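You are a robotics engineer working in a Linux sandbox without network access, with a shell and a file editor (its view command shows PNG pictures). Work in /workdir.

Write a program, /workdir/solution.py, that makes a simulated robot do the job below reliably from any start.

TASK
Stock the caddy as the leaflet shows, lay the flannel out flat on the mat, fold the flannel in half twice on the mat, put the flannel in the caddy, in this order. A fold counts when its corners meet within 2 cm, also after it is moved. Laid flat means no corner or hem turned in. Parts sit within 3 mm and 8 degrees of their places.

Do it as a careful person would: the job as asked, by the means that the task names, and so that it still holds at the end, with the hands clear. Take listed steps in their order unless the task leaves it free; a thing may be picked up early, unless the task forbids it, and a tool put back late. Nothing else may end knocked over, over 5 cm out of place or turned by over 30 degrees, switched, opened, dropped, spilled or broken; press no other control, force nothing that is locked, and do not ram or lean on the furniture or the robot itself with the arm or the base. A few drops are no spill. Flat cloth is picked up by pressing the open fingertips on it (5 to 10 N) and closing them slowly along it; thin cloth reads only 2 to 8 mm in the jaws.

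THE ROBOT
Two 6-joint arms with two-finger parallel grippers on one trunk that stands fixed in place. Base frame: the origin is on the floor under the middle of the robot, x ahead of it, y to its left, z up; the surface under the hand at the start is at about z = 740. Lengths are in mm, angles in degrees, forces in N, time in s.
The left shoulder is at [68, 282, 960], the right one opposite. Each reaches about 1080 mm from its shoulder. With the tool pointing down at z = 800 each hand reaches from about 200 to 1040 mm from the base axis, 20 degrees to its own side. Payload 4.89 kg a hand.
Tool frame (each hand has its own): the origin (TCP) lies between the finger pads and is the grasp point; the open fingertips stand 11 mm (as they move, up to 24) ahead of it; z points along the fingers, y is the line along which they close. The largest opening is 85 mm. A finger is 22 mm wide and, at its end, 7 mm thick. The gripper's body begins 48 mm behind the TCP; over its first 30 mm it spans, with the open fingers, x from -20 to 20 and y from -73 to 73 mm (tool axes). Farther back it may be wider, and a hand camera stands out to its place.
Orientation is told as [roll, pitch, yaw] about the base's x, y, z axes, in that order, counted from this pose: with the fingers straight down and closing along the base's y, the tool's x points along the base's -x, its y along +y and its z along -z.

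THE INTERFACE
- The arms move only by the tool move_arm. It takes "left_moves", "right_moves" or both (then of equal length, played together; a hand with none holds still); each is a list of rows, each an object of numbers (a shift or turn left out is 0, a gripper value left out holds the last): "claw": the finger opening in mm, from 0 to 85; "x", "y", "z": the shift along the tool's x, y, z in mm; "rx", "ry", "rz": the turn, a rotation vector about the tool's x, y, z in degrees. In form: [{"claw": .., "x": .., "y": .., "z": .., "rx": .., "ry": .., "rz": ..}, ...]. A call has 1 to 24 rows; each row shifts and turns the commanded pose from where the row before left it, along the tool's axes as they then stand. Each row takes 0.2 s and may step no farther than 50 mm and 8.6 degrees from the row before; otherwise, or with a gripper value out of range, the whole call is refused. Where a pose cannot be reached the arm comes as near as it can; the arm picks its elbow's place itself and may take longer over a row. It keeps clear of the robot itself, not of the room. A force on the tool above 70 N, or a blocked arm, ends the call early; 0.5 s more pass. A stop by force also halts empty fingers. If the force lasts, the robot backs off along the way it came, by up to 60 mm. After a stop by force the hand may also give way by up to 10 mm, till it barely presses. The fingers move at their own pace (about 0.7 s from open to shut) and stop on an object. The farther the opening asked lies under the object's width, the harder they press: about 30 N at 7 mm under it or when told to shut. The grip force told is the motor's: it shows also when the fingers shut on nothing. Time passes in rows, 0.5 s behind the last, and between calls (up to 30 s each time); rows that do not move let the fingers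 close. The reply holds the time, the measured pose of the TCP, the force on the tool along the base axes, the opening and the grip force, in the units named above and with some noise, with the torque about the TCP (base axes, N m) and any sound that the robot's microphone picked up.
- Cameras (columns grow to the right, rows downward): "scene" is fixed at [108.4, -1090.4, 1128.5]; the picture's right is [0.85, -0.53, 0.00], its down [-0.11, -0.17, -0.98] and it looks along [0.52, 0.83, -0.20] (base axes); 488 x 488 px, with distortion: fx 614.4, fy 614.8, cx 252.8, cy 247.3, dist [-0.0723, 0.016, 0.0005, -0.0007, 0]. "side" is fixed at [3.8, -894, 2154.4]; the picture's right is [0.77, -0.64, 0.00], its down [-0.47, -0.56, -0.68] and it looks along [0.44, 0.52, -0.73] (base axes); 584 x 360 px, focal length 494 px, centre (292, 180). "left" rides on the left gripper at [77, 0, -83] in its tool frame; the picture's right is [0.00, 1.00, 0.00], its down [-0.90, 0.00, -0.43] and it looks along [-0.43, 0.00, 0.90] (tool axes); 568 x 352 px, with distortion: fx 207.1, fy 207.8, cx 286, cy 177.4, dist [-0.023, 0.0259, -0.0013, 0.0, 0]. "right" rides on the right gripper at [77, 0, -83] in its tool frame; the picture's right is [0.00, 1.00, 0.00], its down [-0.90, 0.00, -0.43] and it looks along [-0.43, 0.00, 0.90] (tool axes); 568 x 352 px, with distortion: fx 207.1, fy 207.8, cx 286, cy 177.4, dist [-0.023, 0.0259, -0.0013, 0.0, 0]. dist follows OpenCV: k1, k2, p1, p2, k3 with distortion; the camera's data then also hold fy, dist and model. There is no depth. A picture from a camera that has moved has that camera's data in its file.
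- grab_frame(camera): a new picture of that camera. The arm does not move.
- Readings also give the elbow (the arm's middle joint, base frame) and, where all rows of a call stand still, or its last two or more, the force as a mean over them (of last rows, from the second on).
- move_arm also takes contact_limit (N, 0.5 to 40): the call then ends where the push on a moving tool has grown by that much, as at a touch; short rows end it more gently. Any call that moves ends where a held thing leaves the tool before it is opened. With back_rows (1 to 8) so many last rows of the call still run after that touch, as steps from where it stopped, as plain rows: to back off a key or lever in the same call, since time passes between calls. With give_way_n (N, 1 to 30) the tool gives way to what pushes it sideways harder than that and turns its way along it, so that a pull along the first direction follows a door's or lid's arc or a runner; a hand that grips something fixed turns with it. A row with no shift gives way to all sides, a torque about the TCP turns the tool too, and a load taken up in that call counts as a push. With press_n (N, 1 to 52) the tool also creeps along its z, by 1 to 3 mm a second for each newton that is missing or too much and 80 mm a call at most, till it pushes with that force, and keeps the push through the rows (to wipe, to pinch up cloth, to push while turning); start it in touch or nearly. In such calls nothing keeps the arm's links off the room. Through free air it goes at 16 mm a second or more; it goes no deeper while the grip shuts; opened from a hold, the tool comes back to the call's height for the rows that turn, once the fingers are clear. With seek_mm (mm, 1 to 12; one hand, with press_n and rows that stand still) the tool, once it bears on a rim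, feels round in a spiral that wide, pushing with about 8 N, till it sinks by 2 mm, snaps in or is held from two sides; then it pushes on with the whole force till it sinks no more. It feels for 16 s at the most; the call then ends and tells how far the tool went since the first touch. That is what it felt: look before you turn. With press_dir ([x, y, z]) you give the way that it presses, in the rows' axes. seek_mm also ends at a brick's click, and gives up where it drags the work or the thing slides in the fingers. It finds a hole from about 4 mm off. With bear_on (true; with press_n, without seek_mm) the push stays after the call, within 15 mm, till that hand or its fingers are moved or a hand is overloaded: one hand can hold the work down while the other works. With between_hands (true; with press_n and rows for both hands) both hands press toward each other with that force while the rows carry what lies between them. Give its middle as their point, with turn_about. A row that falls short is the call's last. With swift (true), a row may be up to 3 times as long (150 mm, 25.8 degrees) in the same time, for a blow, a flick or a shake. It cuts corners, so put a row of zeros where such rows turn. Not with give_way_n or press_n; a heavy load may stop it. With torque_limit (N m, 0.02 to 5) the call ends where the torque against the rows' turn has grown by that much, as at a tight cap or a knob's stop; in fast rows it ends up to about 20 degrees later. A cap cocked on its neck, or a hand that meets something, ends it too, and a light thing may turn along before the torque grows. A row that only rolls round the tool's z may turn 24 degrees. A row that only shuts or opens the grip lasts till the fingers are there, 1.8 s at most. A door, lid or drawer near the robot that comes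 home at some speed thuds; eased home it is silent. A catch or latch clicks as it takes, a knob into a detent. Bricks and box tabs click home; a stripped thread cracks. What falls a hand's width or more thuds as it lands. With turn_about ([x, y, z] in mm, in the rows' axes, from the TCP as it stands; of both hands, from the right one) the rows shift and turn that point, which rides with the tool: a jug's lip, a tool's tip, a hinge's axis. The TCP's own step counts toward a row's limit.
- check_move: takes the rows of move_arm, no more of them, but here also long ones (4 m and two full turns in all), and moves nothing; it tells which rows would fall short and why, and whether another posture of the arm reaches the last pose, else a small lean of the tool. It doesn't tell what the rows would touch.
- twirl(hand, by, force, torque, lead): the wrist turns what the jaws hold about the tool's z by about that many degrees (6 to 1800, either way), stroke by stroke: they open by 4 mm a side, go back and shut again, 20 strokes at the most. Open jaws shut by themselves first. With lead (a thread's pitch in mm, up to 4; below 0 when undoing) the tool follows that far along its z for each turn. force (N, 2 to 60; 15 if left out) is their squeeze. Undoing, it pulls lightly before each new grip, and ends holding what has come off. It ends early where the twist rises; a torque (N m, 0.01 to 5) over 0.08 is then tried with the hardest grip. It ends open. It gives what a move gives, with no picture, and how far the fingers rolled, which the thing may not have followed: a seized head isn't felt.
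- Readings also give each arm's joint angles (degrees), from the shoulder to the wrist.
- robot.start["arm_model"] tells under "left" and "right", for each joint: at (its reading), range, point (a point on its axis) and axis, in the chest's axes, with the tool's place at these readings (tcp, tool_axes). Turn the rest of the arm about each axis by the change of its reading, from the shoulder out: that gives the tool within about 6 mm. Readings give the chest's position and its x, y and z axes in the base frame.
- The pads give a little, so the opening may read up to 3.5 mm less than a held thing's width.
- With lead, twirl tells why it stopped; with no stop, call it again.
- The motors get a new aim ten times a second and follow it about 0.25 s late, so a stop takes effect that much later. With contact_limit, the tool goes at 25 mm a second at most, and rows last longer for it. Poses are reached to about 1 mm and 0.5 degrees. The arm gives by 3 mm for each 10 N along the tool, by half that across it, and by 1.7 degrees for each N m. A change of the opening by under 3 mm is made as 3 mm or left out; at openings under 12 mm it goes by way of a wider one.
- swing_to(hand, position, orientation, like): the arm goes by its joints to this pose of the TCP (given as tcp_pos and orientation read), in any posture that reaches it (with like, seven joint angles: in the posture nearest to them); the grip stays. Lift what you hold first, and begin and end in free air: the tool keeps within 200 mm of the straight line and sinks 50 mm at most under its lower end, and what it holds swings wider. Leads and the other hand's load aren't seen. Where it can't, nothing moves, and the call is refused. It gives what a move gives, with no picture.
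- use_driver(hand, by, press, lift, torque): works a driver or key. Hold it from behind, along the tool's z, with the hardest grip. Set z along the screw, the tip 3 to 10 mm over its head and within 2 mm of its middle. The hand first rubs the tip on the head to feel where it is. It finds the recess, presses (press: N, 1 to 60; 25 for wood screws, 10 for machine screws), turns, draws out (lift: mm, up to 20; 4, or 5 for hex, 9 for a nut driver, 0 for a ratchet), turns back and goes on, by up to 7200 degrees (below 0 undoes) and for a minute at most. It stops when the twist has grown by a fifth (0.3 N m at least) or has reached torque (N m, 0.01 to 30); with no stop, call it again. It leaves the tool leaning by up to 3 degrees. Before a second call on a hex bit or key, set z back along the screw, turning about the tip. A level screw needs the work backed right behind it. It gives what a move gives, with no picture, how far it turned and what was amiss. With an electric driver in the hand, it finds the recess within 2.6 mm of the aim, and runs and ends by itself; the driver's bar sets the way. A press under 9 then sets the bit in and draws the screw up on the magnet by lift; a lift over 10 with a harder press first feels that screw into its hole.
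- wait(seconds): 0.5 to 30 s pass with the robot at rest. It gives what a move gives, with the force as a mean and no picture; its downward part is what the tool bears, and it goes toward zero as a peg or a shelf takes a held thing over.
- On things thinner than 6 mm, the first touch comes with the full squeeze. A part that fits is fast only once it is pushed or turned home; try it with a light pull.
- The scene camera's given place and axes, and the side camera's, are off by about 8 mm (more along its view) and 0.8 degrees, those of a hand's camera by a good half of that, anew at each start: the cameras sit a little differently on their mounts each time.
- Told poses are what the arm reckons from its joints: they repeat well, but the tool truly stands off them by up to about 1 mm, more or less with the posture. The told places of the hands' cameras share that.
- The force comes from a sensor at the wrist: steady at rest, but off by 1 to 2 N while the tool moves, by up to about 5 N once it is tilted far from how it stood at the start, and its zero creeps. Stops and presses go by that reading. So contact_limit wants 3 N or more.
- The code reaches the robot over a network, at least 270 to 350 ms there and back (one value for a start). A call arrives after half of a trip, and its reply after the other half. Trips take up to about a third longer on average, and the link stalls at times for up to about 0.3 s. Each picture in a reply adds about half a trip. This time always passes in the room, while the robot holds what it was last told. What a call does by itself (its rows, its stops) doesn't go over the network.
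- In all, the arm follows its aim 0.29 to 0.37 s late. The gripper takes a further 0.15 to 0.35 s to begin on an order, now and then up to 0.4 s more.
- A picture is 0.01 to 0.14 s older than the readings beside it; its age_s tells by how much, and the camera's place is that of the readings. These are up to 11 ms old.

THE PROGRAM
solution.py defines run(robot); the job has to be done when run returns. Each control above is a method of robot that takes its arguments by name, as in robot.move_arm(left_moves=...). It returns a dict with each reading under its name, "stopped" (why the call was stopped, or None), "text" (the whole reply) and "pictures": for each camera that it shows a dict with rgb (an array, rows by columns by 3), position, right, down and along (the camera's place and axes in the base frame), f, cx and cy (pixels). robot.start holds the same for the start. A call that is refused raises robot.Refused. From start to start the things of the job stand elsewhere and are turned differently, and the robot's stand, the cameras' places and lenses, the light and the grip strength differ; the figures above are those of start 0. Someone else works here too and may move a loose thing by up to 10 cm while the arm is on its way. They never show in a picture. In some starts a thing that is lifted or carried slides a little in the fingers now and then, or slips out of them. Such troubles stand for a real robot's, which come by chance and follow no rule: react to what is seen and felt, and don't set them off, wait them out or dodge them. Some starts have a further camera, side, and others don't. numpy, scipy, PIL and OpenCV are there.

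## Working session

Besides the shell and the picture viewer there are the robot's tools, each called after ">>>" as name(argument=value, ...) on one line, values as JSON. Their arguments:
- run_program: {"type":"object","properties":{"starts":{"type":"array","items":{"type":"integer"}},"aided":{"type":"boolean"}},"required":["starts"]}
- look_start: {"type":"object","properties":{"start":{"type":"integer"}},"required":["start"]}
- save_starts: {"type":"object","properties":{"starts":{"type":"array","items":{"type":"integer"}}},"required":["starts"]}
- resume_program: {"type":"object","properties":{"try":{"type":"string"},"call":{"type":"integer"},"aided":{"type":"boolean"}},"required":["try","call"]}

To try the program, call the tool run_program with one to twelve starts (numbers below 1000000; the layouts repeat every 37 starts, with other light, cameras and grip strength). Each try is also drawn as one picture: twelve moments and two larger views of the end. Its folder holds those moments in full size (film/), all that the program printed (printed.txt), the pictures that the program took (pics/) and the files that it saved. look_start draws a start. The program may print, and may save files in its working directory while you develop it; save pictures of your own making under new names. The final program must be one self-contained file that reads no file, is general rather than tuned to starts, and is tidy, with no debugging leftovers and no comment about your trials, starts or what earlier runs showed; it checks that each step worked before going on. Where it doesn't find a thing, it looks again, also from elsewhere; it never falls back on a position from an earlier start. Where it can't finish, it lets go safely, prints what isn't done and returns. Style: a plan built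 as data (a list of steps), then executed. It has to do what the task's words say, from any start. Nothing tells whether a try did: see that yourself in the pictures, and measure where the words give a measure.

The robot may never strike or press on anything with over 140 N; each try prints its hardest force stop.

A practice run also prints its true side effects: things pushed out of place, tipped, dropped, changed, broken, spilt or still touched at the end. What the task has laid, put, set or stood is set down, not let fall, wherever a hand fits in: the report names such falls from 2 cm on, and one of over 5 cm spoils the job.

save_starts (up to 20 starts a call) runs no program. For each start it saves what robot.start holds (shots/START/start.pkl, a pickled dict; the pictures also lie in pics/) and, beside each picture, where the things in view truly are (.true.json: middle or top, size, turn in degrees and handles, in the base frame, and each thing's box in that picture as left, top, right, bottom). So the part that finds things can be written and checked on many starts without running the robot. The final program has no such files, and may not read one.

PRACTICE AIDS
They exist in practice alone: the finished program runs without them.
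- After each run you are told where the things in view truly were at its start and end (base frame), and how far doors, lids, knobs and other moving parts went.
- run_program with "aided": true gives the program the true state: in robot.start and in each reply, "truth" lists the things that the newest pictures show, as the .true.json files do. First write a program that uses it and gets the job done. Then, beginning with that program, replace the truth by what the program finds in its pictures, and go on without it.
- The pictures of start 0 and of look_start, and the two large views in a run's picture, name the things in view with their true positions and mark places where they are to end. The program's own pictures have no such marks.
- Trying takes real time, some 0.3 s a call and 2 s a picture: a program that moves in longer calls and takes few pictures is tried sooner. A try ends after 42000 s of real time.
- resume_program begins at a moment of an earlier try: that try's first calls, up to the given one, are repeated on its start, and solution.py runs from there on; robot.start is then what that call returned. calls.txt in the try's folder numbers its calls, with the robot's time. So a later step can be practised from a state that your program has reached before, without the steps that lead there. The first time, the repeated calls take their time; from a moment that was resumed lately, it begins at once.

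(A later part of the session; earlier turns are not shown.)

```bash
cd /workdir; ls runs | tail -13; python dev/ls.py 058_start{40,42,43,45,46,50,52,53,58,59,61,63} 2>&1 | cut -c1-175
```

```text
057_start8
058_start40
058_start42
058_start43
058_start45
058_start46
058_start50
058_start52
058_start53
058_start58
058_start59
058_start61
058_start63
== 058_start40
         [lay ]
  64 p14   210, 258, 11|  152, 183,  1|  131,  54,  1|  208, 152,  1| 0.18 HEM 180.75 0.18 13.93
         hL3.7 T343 hL2.2 T427 hR3.3 triangle hL1.5 edge
 211 p23    48,  22,  1|  234,  34, 34|  258, 329,  1|   13, 330, 10| 0.71 HEM 305.79 0.73 6.93
         hF1.9,8.9 fling
 289 p31     9,  34,  2|  320,  28,  8|  326, 344,  1|   10, 348,  6| 0.99 FLAT? 1.02 [312.1 310.2 314.6 314.4] 3.48 [0.3 0.3 4.6 1.7]
         IRON IRON IRON IRON
 331 p32     8,  34,  1|  320,  27,  4|  327, 344,  1|   10, 348,  5| 0.99 FLAT? 1.02 [310.2 310.5 317.3 314.4] 3.55 [1.6 1. 3.9 2.4]
         [fold] hF1.5,9.6 SHORT !fold_once<lay_double<follow<carry<go [lay ]
 403 p38    89, 115,  1|   96, 209,  1|  233, 152,  7|  154,  78,  1| 0.2 HEM 183.39 0.2 20.63
         hL3.7 T345 hL3.3 T409 hR3.3 triangle hL3.0 edge
== 058_start42
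         [lay ]
  69 p14   224, 267, 10|  150, 213,  1|  113, 104,  1|  188, 147,  1| 0.16 HEM 154.86 0.16 9.07
         hL2.9 T309 hL2.9 T428 hR3.2 triangle hL2.0 edge
 236 p23    35,  21,  2|  251,  45, 21|  242, 309, 13|    0, 331,  5| 0.72 HEM 307.67 0.74 6.01
         hF2.0,1.7 fling
 322 p31    19,  36,  2|  299,  42,  1|  322, 332, 20|   11, 352,  3| 0.95 FLAT? 0.98 [287.8 314.8 311.5 313.4] 3.43 [ 0.3 4.8 15.1 0.8]
         hR2.9 hL0.9 hL2.9 edge
 390 p35    42,  46,  1|  227,  38,  5|  232, 343,  3|   58, 350,  3| 0.73 HEM 300.66 0.75 5.51
         hF1.7,2.0 fling
 478 p43    12,  38,  1|  322,  26,  9|  271, 316,  1|   20, 343,  2| 0.97 FLAT? 1.0 [319.9 313.8 307. 314.4] 15.33 [ 3.2 6.4 25.1 7.3]
         hR3.5 hL1.7 SHORT !smooth<draw_over_edge<stretch<follow<carry<go
 532 p46   223, 182,  4|  124, 189,  6|   79,  90,  3|  113, 157,  1| 0.27 HEM 164.38 0.28 30.22
         hL2.0 T293 hL2.3 T367 hL2.3 T302 hL0.0 hL1.7 T380 hR2.9 triangle hL3.5 edge
== 058_start43
         [lay ]
  64 p14   211, 258, 11|  184, 159,  1|  181,  27,  1|  248, 168,  2| 0.18 HEM 206.33 0.19 23.35
         hL2.8 T350 hL2.4 T393 hL2.8 T412 hR2.4 triangle hL2.8 edge
 266 p25    63,  24,  1|  228,  43,  8|  253, 346,  6|   24, 332,  1| 0.68 HEM 304.51 0.7 3.03
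         hF2.0,2.4 fling
 340 p32    15,  41,  1|  322,  29,  5|  322, 343, 10|    8, 348,  1| 0.99 FLAT? 1.03 [313.5 315.2 314.8 313.4] 1.54 [7.2 1.5 0.3 0.6]
 355 p33    15,  41,  1|  322,  29,  5|  322, 343, 10|    8, 348,  1| 0.99 FLAT? 1.03 [314.1 315.7 315.6 313.4] 3.09 [6.7 1.9 1.3 1.4]
         IRON IRON IRON IRON
 399 p34    16,  42,  1|  322,  28,  3|  323, 344,  2|    8, 348,  1| 0.99 FLAT? 1.03 [313.3 315.9 315.8 313. ] 1.89 [6.4 2.7 4.6 1.2]
         [fold] hF2.0,2.0
 472 p43   -46,  60,-16|  261,  53,  5|  262,  52,  8|  -42,  70,  3| 0.5 FOLDED [311.2 158.6 310.7 156.5] [6.2 3.4 3.4 6.2] 
         [fold] hF2.8,10.0
 520 p51   -52, 113,  4|  -51, 119, -6|  -50, 106,-10|  -44, 113, 16| 0.26 FOLDED [161.2 160.3 157.8 156.8] [3.1 2.2 2.2 3.1] 
         [see ] [put ]
 536 p55   -52, 113,  4|  -51, 119, -6|  -50, 106,-10|  -44, 113, 16| 0.26 FOLDED [161.8 161. 157.5 156.5] [4.3 2.9 2.9 4.3] 
         hF4.4 hrest,20.4 hrest,4.4
 600 p62    63, -69, 10|   67, -65,  5|   59, -74,  5|   63, -74, 18| 0.26 FOLDED [152.3 155. 167.2 162.5] [ 2.6 13.4 13.4 7.7] 
 613 p63    63, -69, 10|   67, -65,  6|   59, -73,  5|   63, -74, 18| 0.26 FOLDED [152.2 155.5 167. 161.8] [ 2.7 13.9 13.9 6.5] 
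         [take]
== 058_start45
         [lay ]
  60 p14   240, 287, 12|  220, 190,  1|  237,  53,  1|  292, 203,  1| 0.18 HEM 215.04 0.19 28.05
         hL2.7 T431 hR2.7 triangle hL3.2 edge
 181 p21    43,  35,  1|  265,  50,  7|  239, 349,  8|   23, 345,  8| 0.7 HEM 308.5 0.72 6.36
         hF1.9,1.6 fling
 266 p29    19,  32,  1|  333,  38,  6|  324, 352,  1|   11, 347,  5| 1.0 FLAT? 1.04 [316.8 313.4 316.4 317.2] 2.45 [2.4 0.8 7. 1.1]
 283 p30    19,  32,  1|  333,  38,  6|  324, 352,  1|   11, 347,  5| 1.0 FLAT? 1.04 [315.1 313.5 318. 316.8] 2.99 [2.4 0.8 8.3 1.5]
         IRON IRON IRON
 318 p31    19,  32,  1|  332,  38,  3|  324, 352,  1|   11, 348,  4| 1.0 FLAT? 1.03 [315.2 312.6 316.7 317.6] 1.88 [1.9 3.2 7. 2.2]
         [fold] hF1.9,1.6
 394 p40   -46,  50, -6|  267,  51,  1|  264,  48, 13|  -48,  54, -5| 0.5 FOLDED [316.6 160.5 314.2 157.4] [5.1 3.5 2.5 5.1] 
         [fold] hF3.2,2.4
 443 p48   -46, 127,  9|  -45, 136,  6|  -46, 122, -3|  -45, 130, 10| 0.26 FOLDED [161.5 162.1 161.7 154.8] [2.8 3.7 3.7 2.5] 
         [see ] [put ]
 460 p52   -46, 127,  9|  -45, 136,  6|  -46, 122, -3|  -45, 130, 10| 0.26 FOLDED [160.8 161.8 162.3 155.3] [2.9 3.3 3.3 2.8] 
         hF4.3 hrest,20.5 hrest,4.1
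 525 p59    58, -75, 15|   65, -67, 13|   56, -78,  9|   62, -75, 16| 0.26 FOLDED [154.6 158.3 156.7 160.9] [3.6 5.2 5.8 5.8] 
 537 p60    58, -74, 14|   65, -67, 12|   56, -78,  9|   62, -75, 15| 0.26 FOLDED [153.8 157.9 157.8 161.8] [4.1 6.3 6.9 6.9] 
         [take]
== 058_start46
         [lay ]
  61 p14   244, 356, 16|  205, 276,  1|  214, 159,  1|  276, 267,  8| 0.16 HEM 177.08 0.18 9.65
         hL2.9 T316 hL3.6 T329 hL0.0 hL1.6 T362 hL3.6 T382 hR1.9 triangle hL3.1 edge
 303 p28    65,  15,  1|  242,  52, 27|  258, 333,  6|   28, 322,  3| 0.62 HEM 304.14 0.65 9.24
         hF1.6,9.6 fling
 373 p35     9,  34,  1|  305,  43, 22|  329, 346,  1|   11, 351,  4| 0.99 FLAT? 1.03 [312.6 311.8 318.2 316.9] 2.7 [1.5 6.7 1.8 2.2]
 389 p36    29,  11,  1|  308, -27, 11|  372, 267,  1|   59, 323,  4| 0.93 FLAT? 0.96 [295.5 277.4 322. 317.8] 11.66 [5.7 2. 4.1 7.3]
         hR2.9 hL1.2 hL1.9 edge
 451 p40    69,  32,  1|  207,  37,  4|  226, 344,  2|   60, 344,  6| 0.68 HEM 310.41 0.73 3.43
         hF1.6,1.6 fling
 521 p47    18,  44,  1|  324,  29,  6|  326, 345,  7|    8, 348,  6| 0.98 FLAT? 1.05 [316.8 317.8 317.5 315.6] 1.93 [9. 0.5 3.2 0.8]
 537 p48    18,  44,  1|  324,  29,  6|  326, 345,  7|    8, 348,  6| 0.98 FLAT? 1.05 [316.9 317.6 317.1 315.9] 3.0 [9. 0.7 2.2 1. ]
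         IRON IRON IRON
== 058_start50
         [lay ]
  61 p14   260, 314, 13|  190, 251,  1|  138, 143,  1|  243, 209,  1| 0.17 HEM 163.82 0.18 12.99
         hL2.5 T430 hR2.5 triangle hL1.4 edge
 180 p21    42,  85,  2|  226,  44, 27|  237, 345, 21|   21, 332, 10| 0.64 HEM 271.73 0.67 5.14
         hR1.4 hL2.5 edge
 228 p24    16,  24,  2|  219,  53,  2|  210, 305, 11|   50, 335,  3| 0.77 HEM 309.9 0.8 5.74
         hF1.4,2.2 fling
 294 p31    13,  41,  2|  292,  60,  2|  269, 344,  2|   16, 345,  1| 0.86 FLAT? 0.91 [286.7 315.5 277.8 311. ] 12.8 [ 2. 27.8 11.3 0.6]
         hR3.2 hL6.1 edge
 343 p34    63,  13,  2|  220,  45,  3|  209, 344,  7|   16, 317,  5| 0.75 HEM 304.34 0.79 6.93
         hF1.4,1.4 fling
 412 p41    10,  35,  2|  325,  34,  7|  325, 348, 11|    9, 349,  4| 0.98 FLAT? 1.05 [315.9 315.7 318.5 316.6] 1.59 [2.2 2.8 1. 2.2]
         IRON IRON IRON IRON
 455 p42    10,  34,  2|  326,  33,  6|  327, 349,  7|    9, 349,  4| 0.98 FLAT? 1.04 [315.6 315.6 317.7 316.7] 2.89 [2.2 1.5 0.4 2.2]
         [fold] hF1.4,1.4
 539 p53   -46,  63,  3|  268,  53,  6|  269,  54,  7|  -42,  57,  3| 0.51 FOLDED [317.3 160.3 313.8 158.2] [4.6 2.7 3. 4. ] 
         [fold] hF2.5,2.5
 586 p61   -49, 139,  6|  -48, 137, -2|  -48, 130, -2|  -49, 133,  6| 0.26 FOLDED [161.1 161.5 157.9 157.5] [2.4 1.7 1.7 3.5] 
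         [see ] [put ]
 604 p65   -49, 139,  6|  -48, 137, -2|  -48, 130, -2|  -49, 133,  6| 0.26 FOLDED [161.1 160.3 158.2 158.5] [3.1 3.6 3.6 2.7] 
         hF5.8 hrest,20.2 hrest,4.3
 669 p72    69, -65, 15|   66, -65,  8|   62, -69,  8|   64, -72, 14| 0.26 FOLDED [156.3 156.7 166.6 159.7] [2.1 6.4 4.9 4.7] 
 681 p73    69, -65, 13|   66, -65,  7|   62, -69,  7|   64, -72, 13| 0.26 FOLDED [156.3 156.3 166.3 160.7] [2.2 6.4 5.1 4.9] 
         [take]
== 058_start52
         [lay ]
  64 p14   196, 315, 13|  163, 220,  1|  169, 107,  1|  247, 214,  4| 0.17 HEM 186.45 0.19 22.98
         hL3.6 T341 hL2.8 T377 hL5.2 T371 hL6.4 T391 hR8.0 triangle hL3.6 edge
 304 p27    63, 300,  1|  232, 279, 21|  251,  59, 10|  143,  31,  4| 0.46 HEM 259.84 0.49 15.97
         hL4.4 T331 hL2.0 T373 hL2.4 T352 hL6.4 T374 hR2.8 triangle hL3.6 edge
== 058_start53
         [lay ]
  63 p14   198, 323, 12|  153, 241,  1|  134, 116,  1|  221, 225,  7| 0.17 HEM 170.05 0.18 12.11
         hL4.0 T433 hR2.9 triangle hL2.3 edge
 186 p21    49,  97,  1|  258,  42,  5|  237, 336, 19|   25, 338, 15| 0.63 HEM 267.31 0.66 5.96
         hR2.0 hL2.0 edge
 230 p24    74,  74, 29|   80, 313,  9|  210, 296,  3|  208,  54, 12| 0.6 HEM 266.93 0.62 3.21
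         hR3.2 hL2.3 edge
 280 p27    74,  41,  1|  202,  36, 45|  261, 301, 23|   28, 279,  1| 0.65 HEM 265.63 0.67 5.56
         hR2.3 hL2.3 edge
 329 p30    89, -17, -1|  219,  44, 14|  231, 299,  3|   60, 293,  5| 0.64 HEM 305.82 0.67 11.99
         hF2.3,2.0 fling
 399 p37    18,  29,  1|  329,  43, 10|  323, 354,  2|   15, 335,  9| 0.98 FLAT? 1.01 [317. 312.3 301.1 316.3] 3.03 [3.1 1.8 4. 3. ]
         hR3.2 hL1.2 hL2.9 edge
 462 p41    59,  33,  1|  215,  34,  3|  217, 341,  2|   47, 340,  1| 0.71 HEM 303.92 0.72 5.73
         hF2.0,3.6 fling
 533 p48    12,  32,  1|  326,  28,  8|  331, 338,  1|   13, 348,  1| 0.99 FLAT? 1.04 [314.9 313.6 319.5 316. ] 1.96 [1.9 0.9 8. 2.7]
== 058_start58
         [lay ]
  61 p14   212, 375,  8|  190, 282,  1|  187, 138,  1|  266, 279,  1| 0.18 HEM 220.05 0.19 22.39
         hL3.1 T416 hR2.4 triangle hL1.6 edge
 188 p21   230,  33,  4|  243, 338, 13|   17, 334,  6|   98,  46,  1| 0.6 HEM 287.71 0.61 34.16
         hR2.4 hL2.4 edge
 243 p24    30,  42,  7|  226,  40,  3|  226, 327,  2|   54, 353, 12| 0.75 HEM 312.05 0.78 4.02
         hF1.9,1.9 fling
 315 p31    15,  32,  6|  298,  48,  1|  326, 346,  1|   14, 348,  8| 0.94 FLAT? 0.98 [283.8 315.7 314.2 316.7] 2.59 [1.3 8.8 7.3 1.3]
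         hR2.9 hL0.0 hL1.9 edge
 381 p35    74,  28,  1|  232,  34, 12|  231, 343,  3|   50, 333,  1| 0.73 HEM 301.6 0.77 6.54
         hF1.9,1.9 fling
 467 p43    14,  32,  2|  329,  34,  2|  324, 351,  1|    8, 348,  1| 1.0 FLAT? 1.04 [312.9 315.3 317.5 315.2] 1.62 [0.9 0.4 4.2 2.9]
         IRON IRON IRON IRON
 512 p44    14,  32,  1|  329,  34,  2|  324, 351,  1|    8, 348,  1| 1.0 FLAT? 1.04 [315.7 316.3 316.1 314.6] 2.08 [0.4 2.3 4.4 2.7]
         [fold] hF1.9,3.6
 602 p55   -44,  59, -2|  269,  53,  1|  272,  53,  8|  -40,  58,  8| 0.5 FOLDED [318.2 159.1 316.6 158.3] [3.8 2.9 2.9 2.9] 
         [fold] hF2.9,2.9
 652 p63   -56, 135, -4|  -52, 131, -4|  -51, 127,-12|  -55, 129,  7| 0.26 FOLDED [161.1 160.7 157.9 157.3] [7.4 2.1 1.9 7.4] 
         [see ] [put ]
 672 p67   -56, 135, -4|  -52, 131, -4|  -51, 127,-12|  -55, 129,  7| 0.26 FOLDED [161.6 160.2 157.7 158. ] [6.1 1.1 1.5 6.1] 
         hF4.3 hrest,20.4 hrest,4.3
 737 p74    64, -64, 10|   63, -66,  8|   61, -69,  5|   61, -72, 19| 0.25 FOLDED [154.6 156.7 164.8 159.7] [ 2.5 17. 17. 5.5] 
         !stow<check_tray<check_folds [lay ]
== 058_start59
         [lay ]
  68 p14   223, 285, 11|  148, 228,  1|   92, 120,  1|  189, 159,  1| 0.18 HEM 171.84 0.18 9.52
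         hL4.3 T335 hL2.9 T385 hR3.6 triangle hL2.0 edge
 241 p23    93,   5,  1|  213,  63, 16|  235, 345, 13|   16, 303, 11| 0.72 HEM 301.12 0.75 10.42
         hF1.6,2.0 fling
 312 p30    19,  34,  1|  325,  28,  1|  324, 344,  1|    9, 345,  4| 0.99 FLAT? 1.02 [311.3 313.6 315.6 312.1] 2.47 [4.8 4.7 2.8 1.6]
         IRON IRON IRON IRON
 355 p31    14,  32,  1|  326,  28,  1|  325, 345,  1|    9, 345,  4| 1.0 FLAT? 1.03 [313.7 313.7 315.2 312.9] 3.29 [1.1 4. 3.2 1.5]
         [fold] hF2.0,7.9
 444 p42   265,  51,  7|  -36,  78, 18|  -35,  66,-16|  268,  51,  1| 0.51 FOLDED [314.4 159.6 316.3 157.8] [10.5 4. 2.7 10.5] 
         [fold] hF2.3,3.2
 509 p52   -47, 111, -3|  -46, 121, 18|  -47, 119, -3|  -48, 115, -3| 0.26 FOLDED [155.8 160.1 158. 155.6] [3.8 2.8 2.8 3.2] 
         [see ] [put ]
 527 p56   -47, 111, -3|  -46, 121, 18|  -47, 119, -3|  -48, 115, -3| 0.26 FOLDED [156.4 160.6 157.4 155.1] [4.8 2.9 2.9 4.8] 
         hF4.0 hrest,20.0 hrest,4.0
 596 p63    58, -75, 10|   69, -76, 25|   62, -70, 10|   60, -71, 10| 0.25 FOLDED [157.9 154.2 155.7 157.2] [3.9 8.7 8.7 3.9] 
 610 p64    58, -75,  9|   69, -76, 24|   63, -69,  9|   60, -71,  9| 0.25 FOLDED [157.3 151.2 157.8 158.1] [3.9 9.2 9.2 4.2] 
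         [take]
== 058_start61
         [lay ]
  68 p14   262, 245, 13|  220, 165,  1|  198,  26,  1|  288, 148,  1| 0.18 HEM 203.92 0.2 24.14
         hL3.6 T370 hL2.7 T407 hR3.2 triangle hL2.0 edge
 239 p23    69,  12,  1|  234,  36, 18|  244, 328, 16|   29, 322,  1| 0.64 HEM 306.98 0.67 15.74
         hR2.7 hL2.4 edge
 294 p26    55,  37,  1|  230,  40, 10|  232, 350,  4|   57, 344,  3| 0.69 HEM 305.57 0.72 3.21
         hF1.5,2.0 fling
 367 p33     8,  35,  1|  320,  41, 19|  321, 345,  8|    8, 346,  1| 0.98 FLAT? 1.03 [312.6 309. 321.6 315.1] 3.72 [1.4 0.7 6.5 2.1]
 383 p34     8,  35,  1|  320,  41, 19|  321, 345,  8|    8, 346,  1| 0.98 FLAT? 1.03 [313.1 308.9 320.7 315.2] 4.76 [1.5 1.4 5.5 2.8]
         IRON IRON IRON IRON
 428 p35     8,  34,  1|  322,  36, 13|  322, 346,  7|    8, 346,  1| 0.98 FLAT? 1.03 [312.1 308.9 321.7 314.8] 3.31 [1.1 0.8 6.8 3. ]
         [fold] hF1.5,2.0
 544 p48   261,  39,  4|  264,  42, 10|  -46,  58,  7|  -50,  60, -1| 0.5 FOLDED [320.9 160.8 313.5 154.7] [9.8 9.8 2.3 5.6] 
         [fold] hF2.4,2.4
 594 p56   -52, 114, -4|  -48, 115,-13|  -51, 115, 16|  -56, 121, 12| 0.26 FOLDED [163.8 158.9 155.8 158. ] [6.8 6.8 2.9 4.2] 
         [see ] [put ]
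 611 p60   -52, 114, -4|  -48, 115,-13|  -51, 115, 16|  -56, 121, 12| 0.26 FOLDED [163. 159. 156.1 158.1] [7.6 7.6 3.6 4.5] 
         hF4.1 hrest,20.1 hrest,4.1
 677 p67    57, -68,  6|   59, -68,  5|   59, -72, 21|   61, -63, 18| 0.26 FOLDED [156.3 157.8 159.7 159.5] [3.2 3.7 3.9 3.9] 
 690 p68    57, -67,  6|   59, -68,  5|   59, -71, 20|   60, -63, 17| 0.26 FOLDED [156.1 157.8 159.2 158.8] [2.8 3.4 3.9 3.9] 
         [take]
== 058_start63
         [lay ]
  62 p14   218, 340, 22|  203, 248,  1|  204, 105,  1|  267, 260,  5| 0.18 HEM 211.31 0.2 21.81
         hL3.5 T327 hL2.4 T387 hR2.9 triangle hL1.3 hL8.0 edge
 233 p24   111,  27, 10|  223,  36,  3|  250, 333, 25|   40, 318,  8| 0.61 HEM 298.2 0.64 9.3
         hF1.9,1.9 fling
 301 p31    29,  47,  8|  326,  42, 14|  326, 353,  9|   10, 349,  6| 0.99 FLAT? 1.03 [315.3 312.8 316.2 314. ] 1.85 [7.9 2.6 0.8 1.1]
 316 p32    29,  47,  8|  326,  42, 14|  326, 353,  9|   10, 349,  6| 0.99 FLAT? 1.03 [315.6 312.8 317. 313.6] 2.22 [8.5 2.4 2.9 1.1]
         IRON IRON IRON
 348 p33    29,  47,  8|  327,  41, 13|  326, 353,  9|   10, 349,  5| 1.0 FLAT? 1.03 [314.9 313.1 316. 313.5] 1.79 [8.2 2.8 0.3 0.8]
         [fold] hF1.9,1.9
 430 p44   266,  56,  6|  265,  54,  6|  -42,  60,-13|  -41,  63,-10| 0.5 FOLDED [312.9 159.7 316.2 157.8] [6.1 4.3 2.8 6.1] 
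         [fold] hF2.4,2.9
 477 p52   -49, 124, -4|  -47, 133, -6|  -46, 125,  1|  -43, 125,  3| 0.26 FOLDED [161.9 158.6 158.9 157.1] [7.7 2.3 2.3 7.7] 
         [see ] [put ]
 494 p56   -49, 124, -4|  -47, 133, -6|  -46, 125,  1|  -43, 125,  3| 0.26 FOLDED [161.9 158.4 158.7 157.8] [9. 2.8 2.8 9. ] 
         hF4.5 hrest,20.3 hrest,4.5
 556 p63    61, -73,  7|   66, -68,  6|   63, -76, 12|   62, -80, 13| 0.26 FOLDED [155.1 152.9 163.1 163.4] [3.7 8.4 8.4 8.1] 
 567 p64    61, -73,  7|   66, -68,  6|   63, -76, 11|   62, -80, 12| 0.26 FOLDED [155.5 153.1 162.7 163.3] [3.9 7.5 8.5 8.5] 
         [take]
```

```bash
cd /workdir; ls dev src; wc -l src/*; cat src/g_plan.py
```

```text
dev:
__pycache__
a_core_old.txt
a_core_v18.txt
base0.py
build.sh
c_see_old.py
c_see_v1.txt
c_see_v2.txt
c_see_v3.txt
c_see_v4.txt
cam.py
chain.py
chain2.py
e1.py
e2.py
e3.py
e4.py
e5.py
e53.py
e53b.py
e55.py
e56.py
e57.py
e58.py
e59.py
e6.py
e60.py
e61.py
ed.py
exp1.py
exp10.py
exp11.py
exp12.py
exp13.py
exp14.py
exp15.py
exp16.py
exp17.py
exp18.py
exp19.py
exp2.py
exp20.py
exp21.py
exp22.py
exp23.py
exp3.py
exp4.py
exp5.py
exp6.py
exp7.py
exp8.py
exp9.py
f_fold_saddle.py
f_fold_v1.txt
f_fold_v10.txt
f_fold_v11.txt
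f_fold_v12.txt
f_fold_v13.txt
f_fold_v14.txt
f_fold_v15.txt
f_fold_v16.txt
f_fold_v17.txt
f_fold_v18.txt
f_fold_v19.txt
f_fold_v2.txt
f_fold_v3.txt
f_fold_v4.txt
f_fold_v5.txt
f_fold_v6old.txt
f_fold_v7.txt
f_fold_v8.txt
f_fold_v9.txt
final.sh
final_try.py
full.sh
hp.py
lc.sh
lf2.py
lg.sh
lib.py
lo.py
log.txt
lp.py
ls.py
lw.py
lw2.py
mock.py
mont.py
mounts.pkl
ov.py
ovs.py
pk.py
pm.py
pq.py
pz.py
sh.py
sol_050.txt
sol_052.txt
sol_053.txt
sol_055.txt
sol_056.txt
sol_058.txt
states.py
t1.py
t10.py
t11.py
t12.py
t13.py
t14.py
t15.py
t16.py
t17.py
t18.py
t2.py
t20.py
t21.py
t22.py
t23.py
t24.py
t25.py
t26.py
t27.py
t28.py
t29.py
t3.py
t30.py
t31.py
t32.py
t33.py
t34.py
t35.py
t36.py
t37.py
t38.py
t39.py
t4.py
t40.py
t41.py
t42.py
t43.py
t44.py
t45.py
t46.py
t47.py
t48.py
t49.py
t5.py
t50.py
t51.py
t52.py
t53.py
t54.py
t55.py
t56.py
t57.py
t58.py
t59.py
t6.py
t60.py
t61.py
t62.py
t63.py
t64.py
t7.py
t70.py
t71.py
t72.py
t73.py
t74.py
t75.py
t8.py
t9.py
tv.py
unused.py
xb.sh
xc.py
zc.py

src:
a_core.py
b_fit.py
c_see.py
d_bench.py
e_stock.py
f_fold.py
g_plan.py
  325 src/a_core.py
  151 src/b_fit.py
  120 src/c_see.py
  304 src/d_bench.py
  368 src/e_stock.py
  610 src/f_fold.py
   61 src/g_plan.py
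 1939 total


# ---------------------------------------------------------------- the job

ROUNDS = 4


class Step(NamedTuple):
    """What a step is for, the action that does and checks it, and the step to go back to if it goes wrong."""
    text: str
    action: Callable
    back_to: str = ""


def plan_for(stocker, folder):
    spread = "lay the flannel out flat"
    return [Step("find the mat, the caddy and the parts", stocker.survey),
            *[Step(f"seat {name}", partial(stocker.try_to_stock, index)) for index, name in enumerate(SEAT_NAMES)],
            Step("seat the parts that had to wait", stocker.stock_the_rest),
            Step(spread, folder.spread),
            Step("fold the flannel in half", folder.fold_once, spread),
            Step("fold the flannel in half again", folder.fold_again, spread),
            Step("see where the caddy stands", stocker.revisit),
            Step("put the flannel in the caddy", folder.stow, spread),
            Step("take the hands clear", partial(let_go_safely, stocker.rig))]


def let_go_safely(rig):
    """Set down whatever a hand still holds, open the hands and take them out of the way."""
    for hand in HANDS:
        if rig.reading[hand + "_grasp_force"] > 5 and rig.opening(hand) > 0.45:
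            rig.move({hand: [shifted(rig.aim[hand], (TABLE + 20 - rig.aim[hand][2]) * UP)]}, contact_limit=5.0)
            rig.grip({hand: [min(rig.opening(hand) + 12, 85)]})
    rig.move({hand: [at_least(rig.aim[hand], 930), PARKED[hand]] for hand in HANDS})


def run(robot):
    rig, bench = Rig(robot), Bench()
    folder = Folder(rig, bench)
    plan = plan_for(Stocker(rig, bench), folder)
    texts, index, rounds = [step.text for step in plan], 0, 1
    try:
        while index < len(plan):
            try:
                log("STEP", texts[index], rig.reading["t"])  #D
                plan[index].action()
                index += 1
            except Mishap:
                where()  #D
                rig.look("scene")  #D
                rounds += 1
                if rounds > ROUNDS or not plan[index].back_to:
                    folder.put_down()
                    raise Failed("it went wrong at every try") from None
                index = texts.index(plan[index].back_to)
    except (Failed, robot.Refused) as error:
        print(f"Stopped: {error}. Not done: {'; '.join(texts[index:-1])}.")
        log("FAILED", error)  #D
        let_go_safely(rig)
    finally:  #D
        pickle.dump(_PICS, open("pics.pkl", "wb"))  #D
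```

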